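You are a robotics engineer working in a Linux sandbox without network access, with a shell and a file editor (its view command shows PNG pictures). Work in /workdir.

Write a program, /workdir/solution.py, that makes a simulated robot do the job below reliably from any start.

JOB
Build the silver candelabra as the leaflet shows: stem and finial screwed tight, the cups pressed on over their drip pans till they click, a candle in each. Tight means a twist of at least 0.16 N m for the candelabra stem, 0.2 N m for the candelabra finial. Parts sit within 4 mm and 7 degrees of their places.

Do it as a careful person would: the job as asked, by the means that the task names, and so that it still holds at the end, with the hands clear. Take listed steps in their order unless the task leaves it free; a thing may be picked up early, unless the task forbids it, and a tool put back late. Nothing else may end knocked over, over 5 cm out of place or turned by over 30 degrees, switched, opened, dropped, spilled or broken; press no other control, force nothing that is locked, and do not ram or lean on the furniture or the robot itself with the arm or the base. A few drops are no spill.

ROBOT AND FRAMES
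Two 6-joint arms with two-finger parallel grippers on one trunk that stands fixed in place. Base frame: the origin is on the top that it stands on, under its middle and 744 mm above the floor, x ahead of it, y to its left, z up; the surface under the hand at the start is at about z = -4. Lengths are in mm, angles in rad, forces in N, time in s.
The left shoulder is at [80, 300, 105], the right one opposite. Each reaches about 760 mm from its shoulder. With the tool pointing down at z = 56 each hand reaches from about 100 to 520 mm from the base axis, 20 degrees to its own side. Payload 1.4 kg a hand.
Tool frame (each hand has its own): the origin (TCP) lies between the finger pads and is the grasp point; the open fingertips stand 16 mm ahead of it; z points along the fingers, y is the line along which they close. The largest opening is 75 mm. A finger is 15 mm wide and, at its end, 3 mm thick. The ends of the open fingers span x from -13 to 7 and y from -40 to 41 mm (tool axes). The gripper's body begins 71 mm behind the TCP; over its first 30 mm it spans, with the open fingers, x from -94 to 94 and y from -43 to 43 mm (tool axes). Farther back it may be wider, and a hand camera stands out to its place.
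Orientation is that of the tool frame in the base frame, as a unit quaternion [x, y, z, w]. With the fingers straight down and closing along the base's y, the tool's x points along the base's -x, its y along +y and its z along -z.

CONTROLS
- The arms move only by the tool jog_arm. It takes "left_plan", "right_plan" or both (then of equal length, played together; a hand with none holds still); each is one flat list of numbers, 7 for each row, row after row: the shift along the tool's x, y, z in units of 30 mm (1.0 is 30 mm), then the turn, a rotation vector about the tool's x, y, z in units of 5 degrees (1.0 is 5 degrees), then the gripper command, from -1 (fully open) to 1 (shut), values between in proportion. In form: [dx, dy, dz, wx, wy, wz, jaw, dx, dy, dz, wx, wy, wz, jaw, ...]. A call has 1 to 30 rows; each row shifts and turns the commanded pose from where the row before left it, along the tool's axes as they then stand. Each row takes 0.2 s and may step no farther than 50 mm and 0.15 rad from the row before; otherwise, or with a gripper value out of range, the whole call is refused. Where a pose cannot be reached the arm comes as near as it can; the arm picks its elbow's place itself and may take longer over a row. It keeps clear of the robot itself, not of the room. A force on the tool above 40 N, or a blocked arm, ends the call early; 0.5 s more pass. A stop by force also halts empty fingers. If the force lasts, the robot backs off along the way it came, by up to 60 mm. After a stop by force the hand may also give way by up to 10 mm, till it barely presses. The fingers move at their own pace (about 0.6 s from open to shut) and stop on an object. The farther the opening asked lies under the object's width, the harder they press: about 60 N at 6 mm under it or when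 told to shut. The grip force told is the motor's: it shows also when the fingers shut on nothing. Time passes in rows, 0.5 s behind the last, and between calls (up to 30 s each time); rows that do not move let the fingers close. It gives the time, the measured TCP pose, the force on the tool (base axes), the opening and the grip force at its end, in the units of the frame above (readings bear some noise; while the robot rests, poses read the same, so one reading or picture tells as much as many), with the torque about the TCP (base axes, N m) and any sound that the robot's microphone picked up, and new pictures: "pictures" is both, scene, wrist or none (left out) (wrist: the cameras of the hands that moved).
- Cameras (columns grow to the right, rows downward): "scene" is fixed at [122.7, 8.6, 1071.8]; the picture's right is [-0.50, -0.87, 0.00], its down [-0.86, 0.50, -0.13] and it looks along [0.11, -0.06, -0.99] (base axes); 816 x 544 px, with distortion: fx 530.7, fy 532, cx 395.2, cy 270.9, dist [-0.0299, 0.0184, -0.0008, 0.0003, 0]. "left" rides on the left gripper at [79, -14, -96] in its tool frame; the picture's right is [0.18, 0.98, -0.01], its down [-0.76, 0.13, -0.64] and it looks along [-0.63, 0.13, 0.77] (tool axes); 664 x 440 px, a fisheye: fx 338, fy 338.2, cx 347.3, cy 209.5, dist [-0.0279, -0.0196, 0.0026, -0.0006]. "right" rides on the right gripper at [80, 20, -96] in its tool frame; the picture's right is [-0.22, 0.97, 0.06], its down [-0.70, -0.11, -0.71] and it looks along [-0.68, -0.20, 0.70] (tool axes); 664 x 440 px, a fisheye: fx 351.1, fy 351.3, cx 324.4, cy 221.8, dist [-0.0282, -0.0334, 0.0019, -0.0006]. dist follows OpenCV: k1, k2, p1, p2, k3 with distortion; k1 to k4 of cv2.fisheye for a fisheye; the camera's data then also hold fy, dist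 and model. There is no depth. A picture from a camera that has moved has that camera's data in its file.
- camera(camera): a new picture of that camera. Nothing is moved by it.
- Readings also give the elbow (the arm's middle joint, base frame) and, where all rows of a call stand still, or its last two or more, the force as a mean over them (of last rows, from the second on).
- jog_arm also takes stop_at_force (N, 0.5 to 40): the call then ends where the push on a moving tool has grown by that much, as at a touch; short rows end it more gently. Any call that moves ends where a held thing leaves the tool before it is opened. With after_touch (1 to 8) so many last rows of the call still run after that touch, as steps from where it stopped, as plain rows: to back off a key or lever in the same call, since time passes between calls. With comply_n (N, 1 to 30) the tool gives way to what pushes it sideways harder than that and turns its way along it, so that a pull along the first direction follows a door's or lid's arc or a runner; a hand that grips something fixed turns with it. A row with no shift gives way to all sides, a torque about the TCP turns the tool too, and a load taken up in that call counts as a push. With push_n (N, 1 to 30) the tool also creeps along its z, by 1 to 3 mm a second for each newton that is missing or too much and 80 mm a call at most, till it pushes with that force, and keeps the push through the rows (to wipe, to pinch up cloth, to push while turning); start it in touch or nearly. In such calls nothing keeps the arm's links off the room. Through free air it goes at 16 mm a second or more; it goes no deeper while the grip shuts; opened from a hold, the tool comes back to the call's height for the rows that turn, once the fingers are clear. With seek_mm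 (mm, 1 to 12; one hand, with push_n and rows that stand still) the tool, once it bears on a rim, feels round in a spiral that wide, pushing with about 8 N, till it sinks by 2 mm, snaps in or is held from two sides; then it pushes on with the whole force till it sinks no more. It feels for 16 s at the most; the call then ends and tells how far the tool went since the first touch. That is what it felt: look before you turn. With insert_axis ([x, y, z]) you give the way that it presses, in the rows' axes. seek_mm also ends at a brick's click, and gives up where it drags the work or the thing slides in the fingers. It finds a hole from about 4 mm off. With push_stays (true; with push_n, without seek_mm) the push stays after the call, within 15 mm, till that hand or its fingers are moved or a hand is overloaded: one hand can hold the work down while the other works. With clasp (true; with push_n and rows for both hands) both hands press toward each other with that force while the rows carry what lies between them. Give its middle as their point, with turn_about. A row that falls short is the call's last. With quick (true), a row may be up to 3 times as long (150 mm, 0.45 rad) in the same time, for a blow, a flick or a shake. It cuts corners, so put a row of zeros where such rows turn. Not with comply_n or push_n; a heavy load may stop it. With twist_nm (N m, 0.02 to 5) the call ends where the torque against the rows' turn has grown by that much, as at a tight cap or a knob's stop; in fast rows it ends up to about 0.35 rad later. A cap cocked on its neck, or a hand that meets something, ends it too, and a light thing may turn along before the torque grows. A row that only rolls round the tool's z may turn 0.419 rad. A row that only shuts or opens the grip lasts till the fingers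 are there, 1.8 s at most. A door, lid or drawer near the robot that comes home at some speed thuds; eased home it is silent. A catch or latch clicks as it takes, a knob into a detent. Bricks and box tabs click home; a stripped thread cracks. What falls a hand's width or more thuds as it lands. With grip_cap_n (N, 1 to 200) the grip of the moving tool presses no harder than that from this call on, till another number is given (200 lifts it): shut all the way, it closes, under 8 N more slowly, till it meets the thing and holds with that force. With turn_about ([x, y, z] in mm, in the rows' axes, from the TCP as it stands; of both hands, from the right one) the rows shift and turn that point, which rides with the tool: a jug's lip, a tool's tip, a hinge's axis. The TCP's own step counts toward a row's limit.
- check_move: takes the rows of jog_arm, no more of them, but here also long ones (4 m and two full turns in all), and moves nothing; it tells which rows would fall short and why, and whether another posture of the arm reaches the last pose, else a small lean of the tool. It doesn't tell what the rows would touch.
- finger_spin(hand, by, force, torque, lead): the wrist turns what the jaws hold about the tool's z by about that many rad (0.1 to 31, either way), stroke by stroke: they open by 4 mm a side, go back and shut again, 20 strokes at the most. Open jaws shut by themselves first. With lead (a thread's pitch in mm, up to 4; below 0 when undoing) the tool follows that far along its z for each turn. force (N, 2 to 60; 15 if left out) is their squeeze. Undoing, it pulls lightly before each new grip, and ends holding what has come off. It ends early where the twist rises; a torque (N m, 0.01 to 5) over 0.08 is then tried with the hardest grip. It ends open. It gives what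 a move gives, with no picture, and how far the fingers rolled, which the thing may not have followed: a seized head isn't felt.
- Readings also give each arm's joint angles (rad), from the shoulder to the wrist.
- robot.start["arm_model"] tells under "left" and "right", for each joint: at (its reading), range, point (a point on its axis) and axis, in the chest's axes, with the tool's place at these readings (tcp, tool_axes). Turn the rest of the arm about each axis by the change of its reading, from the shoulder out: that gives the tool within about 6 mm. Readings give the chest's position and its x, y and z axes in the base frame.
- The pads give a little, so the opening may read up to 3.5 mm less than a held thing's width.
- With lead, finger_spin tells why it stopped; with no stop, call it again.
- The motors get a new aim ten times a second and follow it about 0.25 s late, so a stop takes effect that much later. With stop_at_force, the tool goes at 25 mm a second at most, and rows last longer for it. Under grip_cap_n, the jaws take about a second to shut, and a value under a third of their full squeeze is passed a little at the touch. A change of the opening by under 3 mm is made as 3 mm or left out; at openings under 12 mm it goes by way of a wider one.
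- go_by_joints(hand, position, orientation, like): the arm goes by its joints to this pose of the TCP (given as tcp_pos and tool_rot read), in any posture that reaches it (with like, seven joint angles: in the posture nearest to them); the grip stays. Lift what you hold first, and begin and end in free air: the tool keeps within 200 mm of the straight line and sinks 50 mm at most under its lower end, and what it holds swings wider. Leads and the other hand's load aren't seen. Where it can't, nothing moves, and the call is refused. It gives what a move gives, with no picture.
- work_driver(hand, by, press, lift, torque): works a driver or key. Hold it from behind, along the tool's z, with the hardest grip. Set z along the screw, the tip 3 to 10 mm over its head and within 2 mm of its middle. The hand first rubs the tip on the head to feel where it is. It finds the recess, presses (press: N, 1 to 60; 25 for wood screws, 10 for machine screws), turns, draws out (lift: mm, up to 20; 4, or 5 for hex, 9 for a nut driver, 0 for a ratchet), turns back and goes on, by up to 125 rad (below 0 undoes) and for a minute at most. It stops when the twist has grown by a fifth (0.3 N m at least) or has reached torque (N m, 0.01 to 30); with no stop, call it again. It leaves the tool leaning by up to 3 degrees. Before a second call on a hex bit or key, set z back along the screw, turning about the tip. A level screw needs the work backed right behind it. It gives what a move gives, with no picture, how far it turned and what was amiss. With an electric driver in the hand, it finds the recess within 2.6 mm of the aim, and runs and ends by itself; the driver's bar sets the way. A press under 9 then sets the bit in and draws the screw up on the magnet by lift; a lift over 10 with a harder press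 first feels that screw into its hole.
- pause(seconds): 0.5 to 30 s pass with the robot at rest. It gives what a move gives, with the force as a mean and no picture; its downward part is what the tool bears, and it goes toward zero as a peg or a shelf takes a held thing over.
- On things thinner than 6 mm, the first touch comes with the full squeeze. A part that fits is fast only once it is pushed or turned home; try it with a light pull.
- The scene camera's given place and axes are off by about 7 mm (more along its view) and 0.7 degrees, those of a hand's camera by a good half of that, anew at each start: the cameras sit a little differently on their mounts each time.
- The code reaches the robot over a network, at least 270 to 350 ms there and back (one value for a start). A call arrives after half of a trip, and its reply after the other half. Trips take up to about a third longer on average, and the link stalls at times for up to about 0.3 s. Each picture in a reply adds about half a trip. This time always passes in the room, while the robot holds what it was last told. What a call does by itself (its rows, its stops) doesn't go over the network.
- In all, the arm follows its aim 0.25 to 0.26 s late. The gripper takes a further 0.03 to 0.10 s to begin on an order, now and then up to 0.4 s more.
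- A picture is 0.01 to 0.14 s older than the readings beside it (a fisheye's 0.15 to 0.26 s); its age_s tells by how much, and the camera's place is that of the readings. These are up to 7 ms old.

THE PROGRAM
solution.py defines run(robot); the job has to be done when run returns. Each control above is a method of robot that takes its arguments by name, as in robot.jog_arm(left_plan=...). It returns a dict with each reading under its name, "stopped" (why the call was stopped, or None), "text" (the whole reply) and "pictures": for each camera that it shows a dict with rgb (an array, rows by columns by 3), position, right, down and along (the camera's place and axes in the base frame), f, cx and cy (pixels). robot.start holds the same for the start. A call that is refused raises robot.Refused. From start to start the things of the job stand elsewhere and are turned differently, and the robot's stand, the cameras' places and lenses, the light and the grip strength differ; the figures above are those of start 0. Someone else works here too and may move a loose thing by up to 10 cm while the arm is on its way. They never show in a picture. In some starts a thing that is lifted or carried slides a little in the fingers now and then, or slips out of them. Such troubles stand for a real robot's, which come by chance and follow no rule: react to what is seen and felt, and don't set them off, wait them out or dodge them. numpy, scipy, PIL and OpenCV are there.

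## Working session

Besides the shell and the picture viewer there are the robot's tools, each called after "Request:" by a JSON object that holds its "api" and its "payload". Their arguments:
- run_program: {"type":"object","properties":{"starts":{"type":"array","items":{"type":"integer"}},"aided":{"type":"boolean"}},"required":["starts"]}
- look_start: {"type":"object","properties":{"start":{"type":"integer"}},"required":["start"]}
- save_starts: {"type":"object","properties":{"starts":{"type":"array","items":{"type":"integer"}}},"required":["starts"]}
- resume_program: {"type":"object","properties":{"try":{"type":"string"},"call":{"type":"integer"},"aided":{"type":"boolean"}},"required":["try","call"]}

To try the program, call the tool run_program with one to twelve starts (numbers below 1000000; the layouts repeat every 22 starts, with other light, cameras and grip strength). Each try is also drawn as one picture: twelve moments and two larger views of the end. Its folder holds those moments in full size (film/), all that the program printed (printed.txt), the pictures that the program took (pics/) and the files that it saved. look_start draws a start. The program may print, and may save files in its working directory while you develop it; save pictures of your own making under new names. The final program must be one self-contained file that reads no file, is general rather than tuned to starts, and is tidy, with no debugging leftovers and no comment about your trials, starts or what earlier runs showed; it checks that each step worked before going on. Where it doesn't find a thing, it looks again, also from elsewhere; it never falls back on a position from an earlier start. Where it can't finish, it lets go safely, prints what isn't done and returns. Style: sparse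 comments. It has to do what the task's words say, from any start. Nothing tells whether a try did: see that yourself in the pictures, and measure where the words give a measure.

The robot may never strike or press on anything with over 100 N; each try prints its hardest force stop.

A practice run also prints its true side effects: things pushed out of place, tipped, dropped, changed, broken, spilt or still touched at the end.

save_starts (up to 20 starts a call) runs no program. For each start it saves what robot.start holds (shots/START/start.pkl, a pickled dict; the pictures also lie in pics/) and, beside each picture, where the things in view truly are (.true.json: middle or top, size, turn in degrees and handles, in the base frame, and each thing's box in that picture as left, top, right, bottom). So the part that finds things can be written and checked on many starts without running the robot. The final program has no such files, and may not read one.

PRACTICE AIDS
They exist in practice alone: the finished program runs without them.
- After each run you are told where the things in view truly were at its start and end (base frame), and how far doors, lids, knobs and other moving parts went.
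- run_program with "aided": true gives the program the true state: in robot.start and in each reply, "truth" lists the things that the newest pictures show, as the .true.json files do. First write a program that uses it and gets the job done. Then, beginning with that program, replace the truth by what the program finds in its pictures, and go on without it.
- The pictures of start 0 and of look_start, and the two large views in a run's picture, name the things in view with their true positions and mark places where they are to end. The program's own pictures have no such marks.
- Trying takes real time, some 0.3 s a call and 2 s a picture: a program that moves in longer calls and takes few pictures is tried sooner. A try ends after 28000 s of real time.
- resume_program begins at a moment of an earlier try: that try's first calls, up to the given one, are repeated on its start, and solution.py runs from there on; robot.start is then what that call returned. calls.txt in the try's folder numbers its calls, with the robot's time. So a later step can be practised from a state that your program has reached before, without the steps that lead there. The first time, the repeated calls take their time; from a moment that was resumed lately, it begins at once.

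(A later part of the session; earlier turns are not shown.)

View /tmp/m.png

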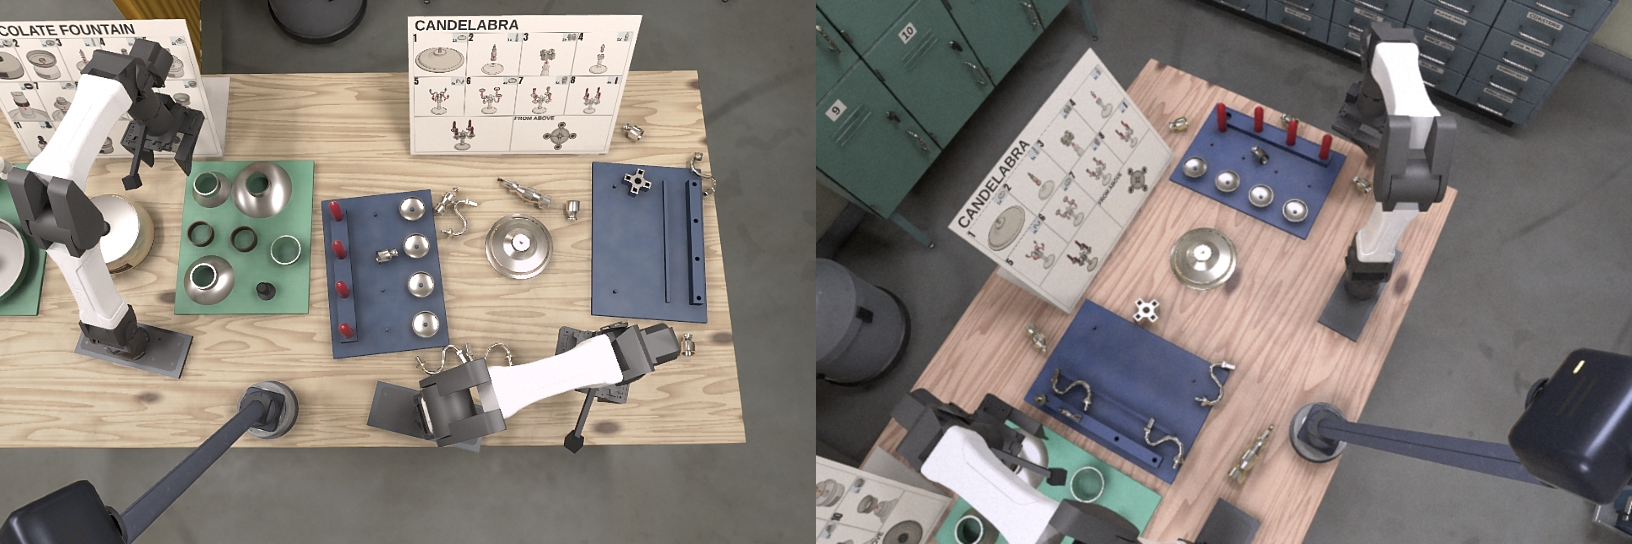

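```bash
cd /workdir; wc -l src/*.py; cat src/80_joining.py
```

```text
   117 src/00_head.py
    71 src/10_arm.py
   156 src/20_shapes.py
    40 src/25_parts.py
   100 src/26_grasps.py
   113 src/28_view.py
   108 src/30_fit.py
   181 src/40_robot.py
   256 src/50_room.py
   109 src/55_calibration.py
   203 src/56_ground.py
   206 src/58_search.py
   361 src/70_hands.py
   427 src/80_joining.py
   415 src/90_planning.py
  2863 total


# ---------------------------------------------------------------- putting parts together

# For each kind: where it sits on its host, how deep it goes in, how far above its place
# it comes to rest by itself, the height of its lower end, and whether that end is a peg.
JOINTS = {"stem": ((0, 0, 34), 13.5, 5.5, 0, False),
          "hub": ((0, 0, 85), 18.7, 0, 0, False),
          "finial": ((0, 0, 22), 12.5, 7.5, 0, False),
          "arm": ((SOCKET_RADIUS, 0, 22), 19.8, 0, -19.8, True),
          "pan": ((ARM_SPAN, 0, 23.5), 16.2, 0, 0, False),
          "cup": ((ARM_SPAN, 0, 25.8), 13.9, 2, 0, False),
          "candle": ((0, 0, 20), 18, 0, 0, True)}
HOVER, PITCH, DROOP, HARDEST_PRESS = 22.0, 1.25, 2.2 * DEG, 32
TIGHT = {"stem": 0.16, "finial": 0.2}


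class Seat:
    def __init__(self, kind, host, turn=0.0):
        place, self.depth, self.proud, end, self.peg = JOINTS[kind]
        self.kind, self.host, self.tip = kind, host, end * UP
        self.offset = frame(about(2, turn)) @ frame(p=place)
        self.catch = 9 if kind == "pan" else min(3.5, (self.depth - self.proud) / 2)

    @property
    def pose(self):
        return self.host.pose @ self.offset

    @property
    def mouth(self):
        return apply(self.pose, self.tip + self.depth * UP)

    @property
    def lift(self):
        """Where the part waits before it goes in; the arms keep away from the finial."""
        return self.pose[:3, :3] @ [8 * (self.kind == "arm"), 0, self.depth + HOVER + 12 * (self.kind == "hub")]

    def ghost(self):
        part = Part(self.kind, self.pose)
        part.seat, part.placed = self, True
        return part

    def miss(self, pose):
        """Where the part's lower end is, seen from where it belongs."""
        return apply(inv(self.pose) @ pose, self.tip) - self.tip

    def holds(self, pose):
        miss, askew = self.miss(pose), tilt(inv(self.pose) @ pose)
        return norm(miss[:2]) < 3 and miss[2] < self.proud + 3 and askew < (6 + self.proud) * DEG

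    def take(self, part):
        """Books the part as placed, in the nearest pose that it can have here."""
        own = inv(self.pose) @ part.pose
        if self.kind == "arm":
            own = frame(about(2, heading(apply(own, (ARM_SPAN, 0, 15)))) @ about(1, DROOP))
        else:
            own = frame(about(2, heading(own[:, 0])), np.clip(own[2, 3], 0, self.proud) * UP)
        part.placed, part.seat, part.pose = True, self, self.pose @ own


class Fitter(Hands):
    turned_back = 0.0

    def awkwardness(self, arm, seat, tools):
        """The cost of tool poses whose camera does not see the joint well, or that cannot press a cup home."""
        shape, tools = tools.shape[:-2], tools.reshape(-1, 4, 4)
        eyes, others = apply(tools, arm.mount[:3, 3]) + seat.depth * UP, [p for p in self.built() if p.top > seat.mouth[2] + 8]
        gap = self.room.sight(seat.mouth, eyes, [p for p in others if p is not seat.host and p.seat is not seat])
        cost = np.clip((6 - gap) / 3, 0, 3) + 3 * np.maximum(-unit(eyes - seat.mouth)[:, 2] - 0.1, 0)
        for k, q in enumerate(arm.inverse(tools)) if seat.kind == "cup" else ():
            if play(q) > 0:
                aim = arm.aim_for(q, np.zeros(6), -HARDEST_PRESS * UP)
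                unfit = not np.abs(arm.inverse(arm.forward(aim)) - aim).max() < 1e-3
                cost[k] += min(crowding(elbow_room(arm, aim[None], 27)[0]), 5) + 5 * unfit + 20 * max(-play(aim), 0) + 3 * norm((aim - q)[4:])
        return cost.reshape(shape)

    def anchor(self, views, seat, doubt=1.0, others=()):
        """Corrects where the views' hands are thought to be by where they see the seat. Returns the views that see it."""
        built = self.built()
        near = [p for p in built if p is seat.host or p.shape.distance(apply(inv(p.pose), [seat.mouth]))[0] < 20]
        groups = [[p, *self.resting_on(p)] for p in built if p.kind == "arm"]

        def match(views, group, free, centre, start=np.eye(4)):
            hiding = [*others, *(p.body for p in built if p not in group)]
            return fit(views, [p.body for p in group], start, free, hiding, centre, thin=1 + len(group) // 4)

        def align(view, group, shift, point, yaw=0.0):
            free = np.c_[freedom([shift, shift, shift / 2], 0.3, between(UP, unit(point - view.eye))), freedom(0, [0, 0, yaw])]
            change, score = match([view], group, free, point)
            if score > 0.12:
                view.pose = shifted(view.pose, point - apply(change, point))
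                view.arm.correct(point - apply(change, point))
            return score

        def swivel(group, starts):
            middle, free = group[0].pose[:3, 3], freedom(0.8, [0.4, 0.4, 2.5])
            tries = [match(views, group, free, middle, turned(np.eye(4), about(2, start * DEG), middle)) for start in starts]
            score, turn = max((score / (1 + abs(start) / 60), heading(change[:, 0])) for start, (change, score) in zip(starts, tries))
            return turned(np.eye(4), about(2, turn * (abs(turn) > DEG and score > 0.14)), middle)

        for view in views:
            align(view, built, 3 * doubt, np.r_[built[0].pose[:2, 3], seat.mouth[2]], 2.5 * bool(groups))
        if groups:
            self.shift_all(swivel(built, [0]))
        for group in groups:
            if seat.host in group:
                change = swivel(group, [0, -6, 6])
                for part in group:
                    part.pose = change @ part.pose
        return [view for view in views if align(view, near, 1.5, seat.mouth) > 0.14]

    def shift_all(self, change):
        self.turned_back += heading(change[:, 0])
        for part in self.built():
            part.pose = change @ part.pose

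    def refit(self, views, free):
        """Finds the whole candelabra again after it may have shifted."""
        built = self.built()
        change, score = fit(views, [p.body for p in built], np.eye(4), free, centre=built[0].pose[:3, 3])
        self.shift_all(change)
        return score

    def watch(self, arm, seat, watched):
        """Brings the other hand's camera to where it sees the joint from a new side."""
        helper, focus = arm.other, seat.mouth
        tool = seat.pose @ frame(p=seat.depth * UP) @ inv(arm.hold)
        own = unit(apply(tool, arm.mount[:3, 3]) - focus)
        seated = seat.pose @ inv(arm.hold)
        arm.next_postures = [q for q in arm.inverse(np.array([seated, seated @ BACK])) if play(q) > -0.5]

        def rate(eyes):
            way = unit(eyes - focus)
            stale = sum(np.maximum(0.7 - norm(way - old), 0) for old in watched)
            return norm(eyes - focus) / 150 + 4 * (way @ own) ** 4 + 4 * (way[:, 2] - 0.5) ** 2 + 3 * stale

        Q, eyes, cost = (a[:60] for a in self.room.viewpoints(helper, focus, rate))
        if not len(Q):
            return None
        points = np.vstack([apply(tool @ arm.hold, arm.part.shape.sparse), apply(seat.host.pose, seat.host.shape.sparse)])
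        weights = np.exp(-norm(points - focus) / 20)
        bodies = [*hand_bodies(tool, arm.opening), (Balls(*arm_balls(arm, arm.joints())), np.eye(4)),
                  *(p.body for p in self.built() if p is not seat.host)]
        hidden = [np.average(concealed(points, eye, bodies + hand_bodies(helper.forward(q), helper.opening), 3),
                             weights=weights) for q, eye in zip(Q, eyes)]
        for k in np.argsort(cost + 8 * np.array(hidden))[:3]:
            with contextlib.suppress(Blocked):
                self.move(helper, Q[k])
                watched.append(unit(eyes[k] - focus))
                return helper

    def gauge(self, arm, helper, seat, doubt=1.0):
        """Measures the held part against its seat."""
        views = [self.look(a) for a in (arm, helper) if a]
        seeing = self.anchor(views, seat, doubt, [(arm.part.shape, arm.pose() @ arm.hold)])
        if not seeing:
            raise Lost(seat.host, seat.host.centre)
        self.find_hold(arm, views if views[-1] in seeing else views[:1], doubt)

    def engage(self, arm, helper, seat, tried):
        """Lands the part tilted a little short of the mouth and slides it till its edge catches."""
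        def tool(aside, height, leaning):
            where = seat.tip + aside + (seat.depth + height) * UP
            lean = rotation(np.cross(UP, way) * (7 if seat.peg else -7) * DEG * leaning)
            return seat.pose @ frame(lean, where) @ frame(p=-seat.tip) @ inv(arm.hold)

        def tip():
            return apply(arm.hold, seat.tip)

        def here():
            return seat.miss(arm.pose() @ arm.hold) - seat.depth * UP

        def go(path, push):
            arm.follow(arm.towards(path, tip()), push, tip(), rest=1)

        ways = []
        for turn in (-45, 45, 0, -90, 90) if seat.kind == "arm" else range(0, 360, 45):
            way = about(2, turn * DEG)[:, 0]
            Q = arm.inverse(np.array([tool(-3 * way, 4, 1), tool(4 * way, -5, 1)]))
            cost = strain(Q).max()
            if cost < 99:
                cost += crowding(self.room.clearance(arm, Q, arm.opening, self.built()).min() - 0.5)
            ways.append((cost + sum((way @ old + 0.2) ** 2 for old in tried) + len(ways) / 100, way))
        way = min(ways, key=first)[1]
        tried.append(way)

        short, push = -(2.2 + 0.3 * len(tried)), 1.3 + 0.5 * len(tried)
        for height in (24, 3.5) if seat.kind == "hub" and len(tried) == 1 else (3.5,):
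            start = tool(short * way * (seat.kind != "hub"), height, 1)
            path = arm.line(start, 5, point=tip())
            arm.follow(path)
            arm.learn(path[-1])
            arm.trim(start, tip(), (2, 2, 2, 3, 3, 3), 2)
        self.gauge(arm, helper, seat, 0.6)
        arm.trim(tool(short * way, 3, 1), tip())
        self.report(arm, seat, "start")
        for depth in (2, 4, 6):
            go([tool(short * way, h, 1) for h in np.linspace(here()[2], -depth, 5)[1:]], [0, 0, 0.5, 1.2])
            if here()[2] < 0.7:
                break
        self.report(arm, seat, "landed")
        level = min(1 - depth, here()[2])
        for steps in (np.linspace(short, 1.5, 5), (2.5, 3.5), (4.5, 5.5), (6.5, 7.5)):
            if here()[2] < -max(seat.catch, 3.5) or here() @ way > 1 + len(tried) / 2:
                break
            go([tool(s * way, level, 1) for s in steps], push)
            self.report(arm, seat, "slid")
        aside, height = here() * [1, 1, 0], here()[2]
        aside *= min(1, 3 / norm(aside))
        go([tool(aside + 2 * (1 - t) * way, height - 1 - 3 * t, 1 - t) for t in np.linspace(0, 1, 7)[1:]], push + 0.2)
        self.report(arm, seat, "upright")
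        return here()[2] < -min(2.8, seat.catch) and norm(here()[:2]) < 9

    def sink(self, arm, seat, push):
        """Pushes the engaged part down, rocking it where it sticks. Returns how high it stays."""
        rocking, miss = 0, seat.miss(arm.pose() @ arm.hold)
        for _ in range(12):
            before = miss[2]
            step = np.clip(before - seat.proud + 1, 1, 3 if rocking else 7)
            self.rock(arm, seat.pose @ frame(p=miss), seat.tip, step, 2 * rocking, push + rocking)
            self.report(arm, seat, f"sink {rocking}")
            miss = seat.miss(arm.pose() @ arm.hold)
            rocking = 0 if miss[2] < before - 1.2 else rocking + 1
            if miss[2] < -4 or norm(miss[:2]) > 7 or rocking > 2 * (miss[2] > seat.proud + 1.5 and seat.kind != "pan"):
                break
        return miss[2]

    def clicked(self):
        """Tells if there has been a click since the last asking."""
        sounds = "".join(arm.sounds for arm in self.arms)
        for arm in self.arms:
            arm.sounds = ""
        return "snap" in sounds or "click" in sounds

    def send_home(self, arm, helper, seat):
        """Pushes the engaged part down and tells if it is in."""
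        for push in (3, 5):
            felt = self.sink(arm, seat, push)
            self.gauge(arm, helper, seat)
            self.report(arm, seat, "seen")
            miss, askew = seat.miss(arm.part.pose), tilt(inv(seat.pose) @ arm.part.pose)
            leeway, height = 5.5 if seat.peg else 6.5 if seat.kind == "cup" else 11, (felt + 2 * miss[2]) / 3
            if askew > 15 * DEG or norm(miss[:2]) > leeway or miss[2] < -leeway or height > seat.depth - seat.catch:
                return False
            if height < seat.proud + 2.5:
                break
        return height < (seat.depth + seat.proud) / 2

    def insert(self, arm, seat, expected):
        """Brings the held part to its seat, puts it in and lets go."""
        part, tried, watched = arm.part, [], []

        def check_hold(cost):
            if cost > min(expected + 4 + 3 * part.moves, 25):
                raise Failed(f"the {part.kind} sits badly in the fingers")

        arm.correct(-arm.correction)
        check_hold(self.turn_for(arm, seat.pose, seat.lift, functools.partial(self.awkwardness, arm, seat)))
        self.reach(arm, shifted(seat.pose, seat.lift) @ inv(arm.hold))
        helper = self.watch(arm, seat, watched)
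        self.clicked()
        self.gauge(arm, helper, seat)
        for _ in range(6):
            check_hold(hold_costs(self.room, arm, part, seat.pose, seat.lift, holds=inv(arm.hold)[None, None]).min() - 2)
            if self.engage(arm, helper, seat, tried) and self.send_home(arm, helper, seat):
                if part.kind != "cup":
                    break
                part.fast, helper = self.clicked() or self.press(arm, seat), None
                if part.fast or part.presses > 1:
                    break
            arm.follow(arm.line(shifted(arm.pose(), (seat.depth + 6 - seat.miss(arm.pose() @ arm.hold)[2]) * UP), 4), rest=0)
            if helper is None or len(tried) % 2 == 0:
                helper = self.watch(arm, seat, watched)
                self.gauge(arm, helper, seat)
        else:
            raise Failed(f"the {part.kind} does not go in")
        self.let_go(arm)
        self.check_seat(part, seat, [self.look(a) for a in (arm, helper) if a])

    def check_seat(self, part, seat, views):
        """Sees how the part has come to sit."""
        part.placed, part.pose = False, seat.pose @ frame(p=(not part.fast) * seat.proud * UP)
        views = self.anchor(views, seat, 1, [part.body]) or views
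        pose, score = fit(views, *part.body, freedom([0.7, 0.7, 3], [2.5, 2.5, 3]), self.neighbours(part), seat.tip)
        sight = unit(part.centre - views[0].eye) * (len(views) == 1)
        part.pose = shifted(pose, -np.clip((pose - part.pose)[:3, 3] @ sight, -2.5, 2.5) * sight)
        if score < 0.7 * PLAIN[part.kind]:
            raise Lost(part, part.centre)
        if not (part.fast or seat.holds(part.pose)):
            raise Failed(f"the {part.kind} does not sit right")
        seat.take(part)

    def grip_for_turning(self, part):
        """The arm, the grasp and the widest range of headings through which it can turn the part."""
        grasps, options = GRASPS[part.kind], []
        for arm, k in itertools.product(self.arms, range(grasps.proper.sum())):
            turns = heading(part.centre - arm.base) - np.arange(-180, 180, 5) * DEG
            tools = frame(about(2, turns), part.seat.pose[:3, 3] + 3 * UP) @ grasps.poses[k, 0]
            Q = arm.inverse(tools)
            good = strain(Q) < 0.6
            if good.any():
                good[good] = self.room.clearance(arm, Q[good], grasps.width[k] + 14) > 1
            for run, in ndimage.find_objects(ndimage.label(good)[0]):
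                span = np.arange(run.start, run.stop)[max(0, (run.stop - run.start - 36) // 2):][:36]
                if len(span) > 5 and strain(arm.inverse(tools[span[len(span) // 2]] @ BACK)) < 3:
                    options.append((len(span) - 4 * grasps.cost[k], arm, k, turns[span[:-1]]))
        if not options:
            raise Stuck(f"no hand can turn the {part.kind}")
        return max(options, key=first)[1:]

    def approach(self, arm, tool, seat):
        """Brings the empty hand to a pose near the seat, and finds the seat from there."""
        self.park(arm.other)
        self.reach(arm, tool)
        if not self.anchor([self.look(arm)], seat):
            raise Lost(seat.host, seat.host.centre)

    def screw(self, part):
        """Turns the part stroke by stroke till it is snug, then slowly till the twist is enough."""
        arm, k, turns = self.grip_for_turning(part)
        grasps, seat, half = GRASPS[part.kind], part.seat, len(turns) // 2
        height, now, snug, twists = np.clip(seat.miss(part.pose)[2], 0, 8), turns[half], False, []

        def tool(turn):
            return frame(about(2, turn), seat.pose[:3, 3] + height * UP) @ grasps.poses[k, 0]

        def swing(start, end, push=0.0, rest=0, **options):
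            arm.follow(arm.rows_through(arm.inverse(tool(np.linspace(start, end, 14)))), push, rest=rest, **options)

        arm.jaw = grasps.width[k] + 14
        self.approach(arm, tool(now) @ BACK, seat)
        arm.follow(arm.line(tool(now), 10), rest=0)
        for _ in range(int(10 * 2 * np.pi / np.ptp(turns)) + 5):
            stroke = turns[max(0, half - 4):half + 5] if snug else turns
            swing(now, stroke[0])
            arm.settle()
            arm.grip(0, 200)
            if abs(arm.opening - grasps.width[k]) > 4:
                self.let_go(arm, grasps.width[k] + 20)
                raise Lost(part, part.centre)
            if snug:
                felt = [0]
                for start, end in zip(stroke, stroke[1:]):
                    if np.mean(felt[-2:]) < 0.42:
                        swing(start, end, rest=1)
                        felt.append(arm.torque[2])
                twists.append(np.max(np.add(felt[1:], felt[:-1])) / 2)
                snug = twists[-1] > 0.15
                self.report(arm, seat, f"felt {felt}")
            else:
                try:
                    swing(turns[0], turns[-1], 1.5, twist_nm=min(0.22 + 0.04 * len(twists), 0.34))
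                    snug = arm.torque[2] > 0.25
                except Blocked:
                    snug = "torque" in (arm.reply["stopped"] or "")
            now = turns[np.argmin(norm(arm.inverse(tool(turns)) - arm.joints()))]
            self.report(arm, seat, f"stroke {(stroke[0] - now) / DEG:.0f}")
            height = max(0, height - (stroke[0] - now) / (2 * np.pi) * PITCH) * (not snug)
            arm.grip(grasps.width[k] + 14)
            if not arm.aim_known:
                arm.settle()
            part.fast = bool(twists) and twists[-1] > max(TIGHT[part.kind] + 0.06, 0.44 - 0.06 * len(twists))
            if part.fast:
                break
        swing(now, turns[half])
        arm.follow(arm.line(tool(turns[half]) @ BACK, 10))
        part.pose, view = seat.pose, self.look(arm)
        self.refit([view], freedom([3, 3, 0], [0, 0, 10 * (part.kind == "finial")]))
        self.check_seat(part, seat, [view])
        part.fast &= seat.miss(part.pose)[2] < 0.6 * seat.proud
        if not part.fast:
            raise Failed(f"the {part.kind} is not tight")
        part.pose, self.turned_back = seat.pose, 0.0

    def drag(self, site):
        """Slides the foot over the table by its stem, pushing just as hard as it takes."""
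        (foot, stem), options = self.built(), []
        shift = (site - foot.centre) * [1, 1, 0]
        for arm in self.arms:
            cost = sum(hold_costs(self.room, arm, stem, shifted(stem.pose, t * shift), 50 * unit(shift), GRASPS["stem"].proper)
                       for t in (0, 0.5, 1))
            options.append((cost.min(), arm, np.unravel_index(cost.argmin(), cost.shape)))
        cost, arm, grasp = min(options, key=first)
        if cost == np.inf:
            raise Failed("no hand can shift the foot")
        self.take_hold(arm, stem, grasp)
        start, way, push, gone, stem.fast = arm.pose(), unit(shift), 3.0, 0.0, False
        with contextlib.suppress(Failed):
            for _ in range(30):
                if gone < norm(shift) - 6:
                    ahead = min(gone + 16, norm(shift))
                    arm.follow(arm.line(shifted(start, ahead * way), 5), push, way=way)
                    gone = (arm.pose() - start)[:3, 3] @ way
                    push = np.clip(push + (ahead - gone) / 10, 0, 20)
                    self.report(arm, None, f"drag {gone} {push}")
        self.shift_all(frame(p=difference(start, arm.pose())[:3] * [1, 1, 0]))
        self.let_go(arm, arm.width + 30)

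    def press(self, arm, seat):
        """Pushes the held cup down ever harder. Tells if it clicked."""
        self.park(arm.other)
        pose, force, done = seat.pose @ frame(p=seat.miss(arm.pose() @ arm.hold)), 4, False
        arm.part.presses += 1
        try:
            while not done and force < HARDEST_PRESS and arm.opening > arm.width - 3:
                self.rock(arm, pose @ frame(p=(0.08 * force, 0, -0.17 * force)), seat.tip, 1, 2 * (force > 10), (force, force + 4))
                force, done = force + 4, self.clicked()
                self.report(arm, seat, f"press {force}")
            self.rock(arm, pose, seat.tip, 0, 0, (force, force / 2))
            self.rock(arm, pose, seat.tip, 0, 0, (force / 2, 1))
        except Blocked:
            arm.settle()
        return done or self.clicked()

    def press_again(self, cup):
        grasps, seat, options = GRASPS["cup"], cup.seat, []
        for arm in self.arms:
            cost = hold_costs(self.room, arm, cup, cup.pose, 0 * UP, grasps.proper)
            cost += self.awkwardness(arm, seat, cup.pose @ grasps.poses[grasps.proper]) + cup.presses * self.room.rng.random(cost.shape)
            options.append((cost.min(), arm, np.unravel_index(cost.argmin(), cost.shape)))
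        cost, arm, grasp = min(options, key=first)
        if cost == np.inf:
            raise Stuck("no hand can press the cup")
        self.take_hold(arm, cup, grasp)
        cup.fast = self.press(arm, seat)
        self.let_go(arm)
        self.check_seat(cup, seat, [self.look(arm)])
```

```bash
cd /workdir; cat src/50_room.py
```

```text
# ---------------------------------------------------------------- keeping clear

def finger_points():
    points = []
    for z in (16, 11, 5, -2, -9, -16, -24, -33, -43, -54):
        edge = np.interp(-z, [-16, -5, 2, 15, 30, 40, 47], [-6, -13, -18, -32, -50, -70, -94])
        for x in np.linspace(edge, 7.5, int((7.5 - edge) / (9.5 - 0.2 * z)) + 2):
            points += [(x, 0, z), (x, min(8.6 - 0.35 * z, 26), z)]
    return np.array(points)


def beads(a, b, count, radius):
    return columns(np.linspace(a, b, count), [radius])


FINGER_POINTS = finger_points()
STAND = np.vstack([beads((60, y - 80, 30), (60, y + 80, 30), 5, 45) for y in (-300, 300)] + [(-20, 0, 60, 70)])
PARKED = np.array([-0.7, -0.35, 1.8, 0.95, np.pi / 2, 0])


def arm_balls(arm, q):
    """Centres and radii of balls that cover the arm, the hand and its camera."""
    camera = (88, 17 * arm.side, -106)
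    by_link = ([beads((0, -16, z), (0, 16, z), 2, 31) for z in np.linspace(0, 264, 8)],
               [beads((50, 0, 55), (245, 0, 60), 6, 36)],
               [beads((50, 0, -74), (78, 0, -74), 2, 35), beads((40, 0, -25), (40, 0, -25), 1, 30)],
               [beads((-44, 0, -95), (-44, 0, -175), 4, 32), beads(camera, camera, 1, 20),
                beads((0, 0, -110), camera, 5, 9)] + [beads((-84, y, -74), (-3, y, -74), 5, 12) for y in (-33, 0, 33)])
    by_link = [np.vstack(balls) for balls in by_link]
    return (np.concatenate([apply(T, balls[:, :3]) for T, balls in zip(arm.links(q), by_link)], -2),
            np.concatenate([balls[:, 3] for balls in by_link]))


def elbow_room(arm, Q, opening, now=False):
    """How far the arm is from where the robot stops it for its own sake, in units of 8 mm."""
    def body(arm, Q, opening):
        corners = FINGER_CORNERS[[1, 5, 7]] + np.broadcast_to(opening, len(Q))[:, None, None] * [0, 0.5, 0]
        corners = np.hstack([corners, corners[:, :2].mean(1, keepdims=True)])
        balls, radii = arm_balls(arm, Q)
        return np.hstack([balls, apply(arm.forward(Q), np.hstack([corners, corners * [1, -1, 1]]))]), np.r_[radii, [9] * 8]

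    other, least = arm.other, np.inf
    postures = np.array([other.joints(), *other.next_postures] if now else [PARKED])
    (mine, radii), theirs = body(arm, Q, opening), body(other, postures, other.opening if now else 14)[0].reshape(-1, 3)
    wide = np.tile(radii + np.where(np.arange(len(radii)) < 22, 26, 10), len(postures))
    for centres, radius, start in ((theirs, wide, 8), (mine[:, :14], radii[:14] + 7, 22), (mine[:, :14], radii[:14] + 14, -8),
                                   (STAND[:, :3], STAND[:, 3], 16)):
        A, B = mine[:, start:], np.swapaxes(centres, -1, -2)
        squares = (A * A).sum(-1, keepdims=True) - 2 * A @ B + (B * B).sum(-2, keepdims=True)
        least = np.minimum(least, ((np.sqrt(np.abs(squares)) - radius).min(-1) - radii[start:]).min(-1))
    return least / 8


def robot_in(view):
    """The robot's own bodies as they stood for that view."""
    arm, other = view.arm, view.arm.other
    balls, radii = arm_balls(arm, view.joints[0])
    return [*hand_bodies(view.pose @ inv(arm.mount), view.openings[0]), (Balls(balls[:14], radii[:14]), np.eye(4)),
            *hand_bodies(other.forward(view.joints[1]), view.openings[1]),
            (Balls(*arm_balls(other, view.joints[1])), np.eye(4))]


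class Room:
    """The table, the parts on it, and all else as a map of heights."""
    CELL, CORNER, SIZE = 8.0, np.array([-120.0, -920.0]), (124, 214)

    def __init__(self, arms):
        self.arms, self.parts, self.fixtures, self.rng = arms, [], [Part("mast", np.eye(4))], np.random.default_rng(1)
        ahead = table_grid(self.CELL, 0)[..., 0]
        self.set_map(0.0, np.where(ahead > 540, 300, 112) * (ahead > 60))

    def set_map(self, table, heights):
        self.table, self.heights = table, heights
        solid = (np.arange(48) + 0.5) * self.CELL < heights[..., None]
        solid[0, 0, 0] = True
        self.gap = np.float32(ndimage.distance_transform_edt(~solid) - 0.5 * ndimage.distance_transform_edt(solid)) * self.CELL

    @contextlib.contextmanager
    def imagining(self, parts):
        real, self.parts = self.parts, parts
        try:
            yield
        finally:
            self.parts = real

    def cells(self, P):
        at = ((P - [*self.CORNER, self.table]) / self.CELL).astype(int)
        return tuple(np.moveaxis(np.clip(at, 0, np.array(self.gap.shape) - 1), -1, 0))

    def distance(self, P, reach, parts):
        """Distance from points to the nearest thing; beyond their reach it may be too large."""
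        d = np.minimum(self.gap[self.cells(P)], P[..., 2] - self.table)
        bottom = P[..., 2] - reach
        at = np.nonzero(bottom < max((p.top for p in parts), default=0))
        order = np.argsort(bottom[at])
        at = tuple(a[order] for a in at)
        X, bottom, reach, least = P[at], bottom[at], np.broadcast_to(reach, d.shape)[at], d[at]
        for part in parts:
            offset = X[:np.searchsorted(bottom, part.top)] - part.centre
            near = np.nonzero(offset[:, 0] ** 2 + offset[:, 1] ** 2 < (part.breadth + reach[:len(offset)]) ** 2)[0]
            if len(near):
                least[near] = np.minimum(least[near], part.shape.distance((X[near] - part.pose[:3, 3]) @ part.pose[:3, :3]))
        d[at] = least
        return d

    def sight(self, point, eyes, parts):
        """The least room along the lines from the point to the eyes."""
        return self.distance(point + (eyes - point)[:, None] * np.linspace(0.1, 0.8, 12)[:, None], 20, parts).min(1)

    def clearance(self, arm, Q, opening, parts=None, now=False):
        """Room around the arm in each posture, in units of what is needed; under 0 it touches.

        Unless it is for now, the hand is empty and the other arm parked."""
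        parts = [p for p in self.parts if p is not arm.part] if parts is None else parts
        tool = arm.forward(Q)
        finger = FINGER_POINTS + np.broadcast_to(opening, len(Q))[:, None, None] * [0, 0.5, 0]
        balls, radii = arm_balls(arm, Q)
        points = [balls[:, 8:], apply(tool, finger), apply(tool, finger * [1, -1, 1])]
        need = [np.where(radii[8:] > 30, 10, 6), *[1 + 0.06 * norm(FINGER_POINTS - 16 * UP)] * 2]
        if now and arm.part is not None:
            points.append(apply(tool @ arm.hold, arm.part.shape.sparse[::3]))
            need.append(np.full(points[-1].shape[1], 6))
        P, need = np.concatenate(points, 1), np.concatenate(need)
        size = np.r_[radii[8:], np.zeros(len(need) - len(radii[8:]))]
        d = self.distance(P, size + 5 * need, parts + self.fixtures)
        return np.minimum(((d - size) / need).min(1), elbow_room(arm, Q, opening, now))

    def route(self, arm, goal, tried=0):
        """Corners of a joint path to the goal."""
        start, rng = arm.joints(), np.random.default_rng(tried)
        if play(goal) < 0:
            raise Blocked("the goal is out of reach")
        opening = max(arm.opening, arm.jaw)
        ends = self.clearance(arm, np.array([start, goal]), opening, now=True)

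        def shortfall(corners):
            Q = np.vstack([np.linspace(a, b, int(np.abs((a - b) * [2, 2, 2, 1, 1, 1]).max() / 0.08) + 2)
                           for a, b in zip(corners, corners[1:])])
            wanted = np.minimum(ends[0] + 8 * norm(Q - start), ends[1] + 8 * norm(Q - goal)) - 0.5
            folded = outreach(Q).min() < min(25, *outreach(Q[[0, -1]])) - 8
            return np.max(np.minimum(wanted, 3) - self.clearance(arm, Q, opening, now=True)) + 9 * folded

        best = (shortfall([start, goal]) if not tried else np.inf, [start, goal])
        for attempt in range(150):
            if best[0] <= attempt / 100:
                break
            shares = np.array([[0.5]] if attempt % 2 else [[0.15], [0.85]])
            vias = start + shares * (goal - start)
            vias += min(1, 0.2 + attempt / 40) * (rng.normal(0, 0.35, vias.shape) + [0, -0.5, -0.15, 0, 0, 0])
            vias = np.clip(vias, np.maximum(LOW + 0.1, [-9, -0.6, 0.5, -9, -9, -9]), HIGH - 0.1)
            corners = [start, *vias, goal]
            if np.abs(arm.inverse(arm.forward(vias)) - vias).max() < 1e-3:
                best = min(best, (shortfall(corners), corners), key=first)
        if best[0] > 2.7:
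            raise Blocked("there is no clear way")
        return np.array(best[1])

    def viewpoints(self, arm, focus, rate, near=165, far=340, now=True):
        """Clear postures whose camera has the focus in view, best first, and their costs."""
        count = 5000
        Q = self.rng.uniform([-0.8, 0.2, 1.5, -0.3, 0.6, -1.8], [0.8, 0.2, 1.5, 2.2, 2.54, 1.8], (count, 6))
        Q[:, 0] += arm.side * heading(focus - arm.base)
        R = (arm.forward(Q) @ arm.mount)[:, :3, :3]
        ray = unit(self.rng.uniform([-0.45, -0.42, 1], [0.45, -0.15, 1], (count, 3)))
        eyes = focus - (R @ ray[..., None])[..., 0] * self.rng.uniform(near, far, (count, 1))
        Q = arm.inverse(frame(R, eyes) @ inv(arm.mount))
        Q, eyes = Q[strain(Q) < 5], eyes[strain(Q) < 5]
        cost = rate(eyes) + strain(Q) + 0.1 * norm(Q - arm.joints())
        best = np.argsort(cost)[:300]
        Q, eyes, cost = Q[best], eyes[best], cost[best]
        room = self.clearance(arm, Q, arm.opening, now=now) if len(Q) else cost
        cost = cost + 0.3 * np.maximum(5 - room, 0)
        best = np.argsort(np.where(room > 2.9, cost, np.inf))[:(room > 2.9).sum()]
        return Q[best], eyes[best], cost[best]


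# ---------------------------------------------------------------- choosing holds

BACK, DETOUR, HOPELESS = frame(p=(0, 0, -45)), 3.0, 40
PADS = np.array([(7.5, 0, 16), (-6, 0, 16), (7.5, 4, 2), (-15, 4, 2), (7.5, 10, -14), (-12, 10, -14), (-31, 10, -14)])
HAND_BALLS = np.array([(-44, 0, -105, 42), (-44, 0, -170, 42), (88, 17, -106, 20), (40, 8, -108, 12),
                       *((x, y, -74, 12) for x in (-84, -3) for y in (-33, 33))])
HAND_CORNERS = np.array([(7.5, 0, 16), (-6, 0, 16), (-94, 26, -47), (7.5, 36, -66), (-76, 0, -180), (105, 15, -95)])


def strain(q, margin=0.0):
    """The cost of postures near the joints' ends or stretched out."""
    stretched = np.maximum(0.62 - q[..., 2], 0) / 0.2 + np.maximum(np.abs(q[..., 4] - np.pi / 2) - 0.9, 0) / 0.3
    cramped = np.maximum(0.25 + margin - play(q), 0) / (0.25 - margin)
    folded = np.maximum(60 - outreach(q), 0) / 25
    return np.where((play(q) > 0.04) & (folded < 1.5), cramped ** 2 + stretched ** 2 + folded ** 2, np.inf)


def crowding(clearance):
    return np.maximum(2.5 - clearance, 0) ** 2 / 3 + 8 * np.maximum(0.3 - clearance, 0)


def lowest(tool, opening):
    """The height of the hand's lowest corner."""
    x, y, z, height = np.moveaxis(tool[..., 2, :], -1, 0)
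    return height + (np.stack([x, -abs(y), z], -1) @ HAND_CORNERS.T).min(-1) - abs(y) * opening / 2


def lies(pose):
    return 0.6 < tilt(pose) < 2.5


def wedge(tool):
    """Where one finger is much the lower, the shift that brings it close up to the part."""
    return 4.5 * np.sign(tool[..., 2:3, 1]) * np.clip(4 * abs(tool[..., 2:3, 1]) - 1, 0, 1) * tool[..., :3, 1]


def hold_costs(room, arm, part, pose, lift, wanted=slice(None), holds=None, roughly=False, margin=0.0):
    """What it costs this arm to have the part at that pose in each grasp, and to come and go."""
    grasps = GRASPS[part.kind]
    opening, itself, makeshift = np.array([0 if arm.part is None else arm.opening + 12]), [], True
    if holds is None:
        holds, opening, itself = grasps.poses[wanted], grasps.opening[wanted], [Part(part.kind, pose)]
        makeshift = ~grasps.proper[wanted][:, None, None]
    tool = pose @ holds
    tool[..., :3, 3] += wedge(tool) * makeshift * lies(pose)
    height = lowest(tool, opening[:, None]) - room.table
    at = (tool[..., 2, 2] < 0.2) & (height > -3)
    Q, cost = np.zeros((3, *at.shape, 6)), np.full(at.shape, np.inf)
    Q[:, at] = arm.inverse(np.stack([tool[at], tool[at] @ BACK, shifted(tool[at], lift)]))
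    roll = abs(tool[at][:, 2, 1]) * lies(pose)
    cost[at] = strain(Q[:, at], margin).max(0) + (roll / 0.35) ** 2 + 100 * np.maximum(roll - 0.75, 0)
    if roughly:
        return cost + crowding(height)
    others = [p for p in room.parts if p is not part and norm(p.centre - pose[:3, 3]) < 450]
    for q, parts in ((Q[0], others + itself), (Q[1], others), (Q[2], others)):
        places = np.argwhere(cost < HOPELESS)
        for start in range(0, len(places), 100):
            at = tuple(places[start:start + 100].T)
            cost[at] += crowding(room.clearance(arm, q[at], opening[at[0]], parts) - 7 * margin)
    return np.where(cost < HOPELESS, cost, np.inf)


def passing_cost(giver, given, taken, width):
    """The cost of passing a part from hand to hand between those tool poses."""
    def gap(mine, theirs, radii):
        between = cdist(apply(other, theirs).reshape(-1, 3), mine).reshape(*other.shape[:-2], len(mine), -1)
        return (between - np.add.outer(radii, radii)).min((-2, -1))

    other = inv(given) @ taken
    fingers = gap(*[np.vstack([(PADS + [0, width / 2 + spare, 0]) * [1, s, 1] for s in (-1, 1)]) for spare in (0, 9)], 0)
    bodies = gap(*[HAND_BALLS[:, :3] * [1, s * giver.side, 1] for s in (1, -1)], HAND_BALLS[:, 3])
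    crossed = np.maximum(giver.side * other[..., 1, 2], 0) ** 2 + np.maximum(-giver.side * other[..., 2, 1], 0) ** 2
    return DETOUR + (24 / (fingers + 1)) ** 3 + crowding(bodies / 8 - 1.5) + ((tilt(other) - 1.75) / 0.65) ** 2 + 3 * crossed


def lift_for(part):
    """How far a part goes straight up before it is free."""
    return 35 if tilt(part.pose) < 0.5 and (part.kind in ("arm", "candle") or part.centre[2] > 70) else 14
```

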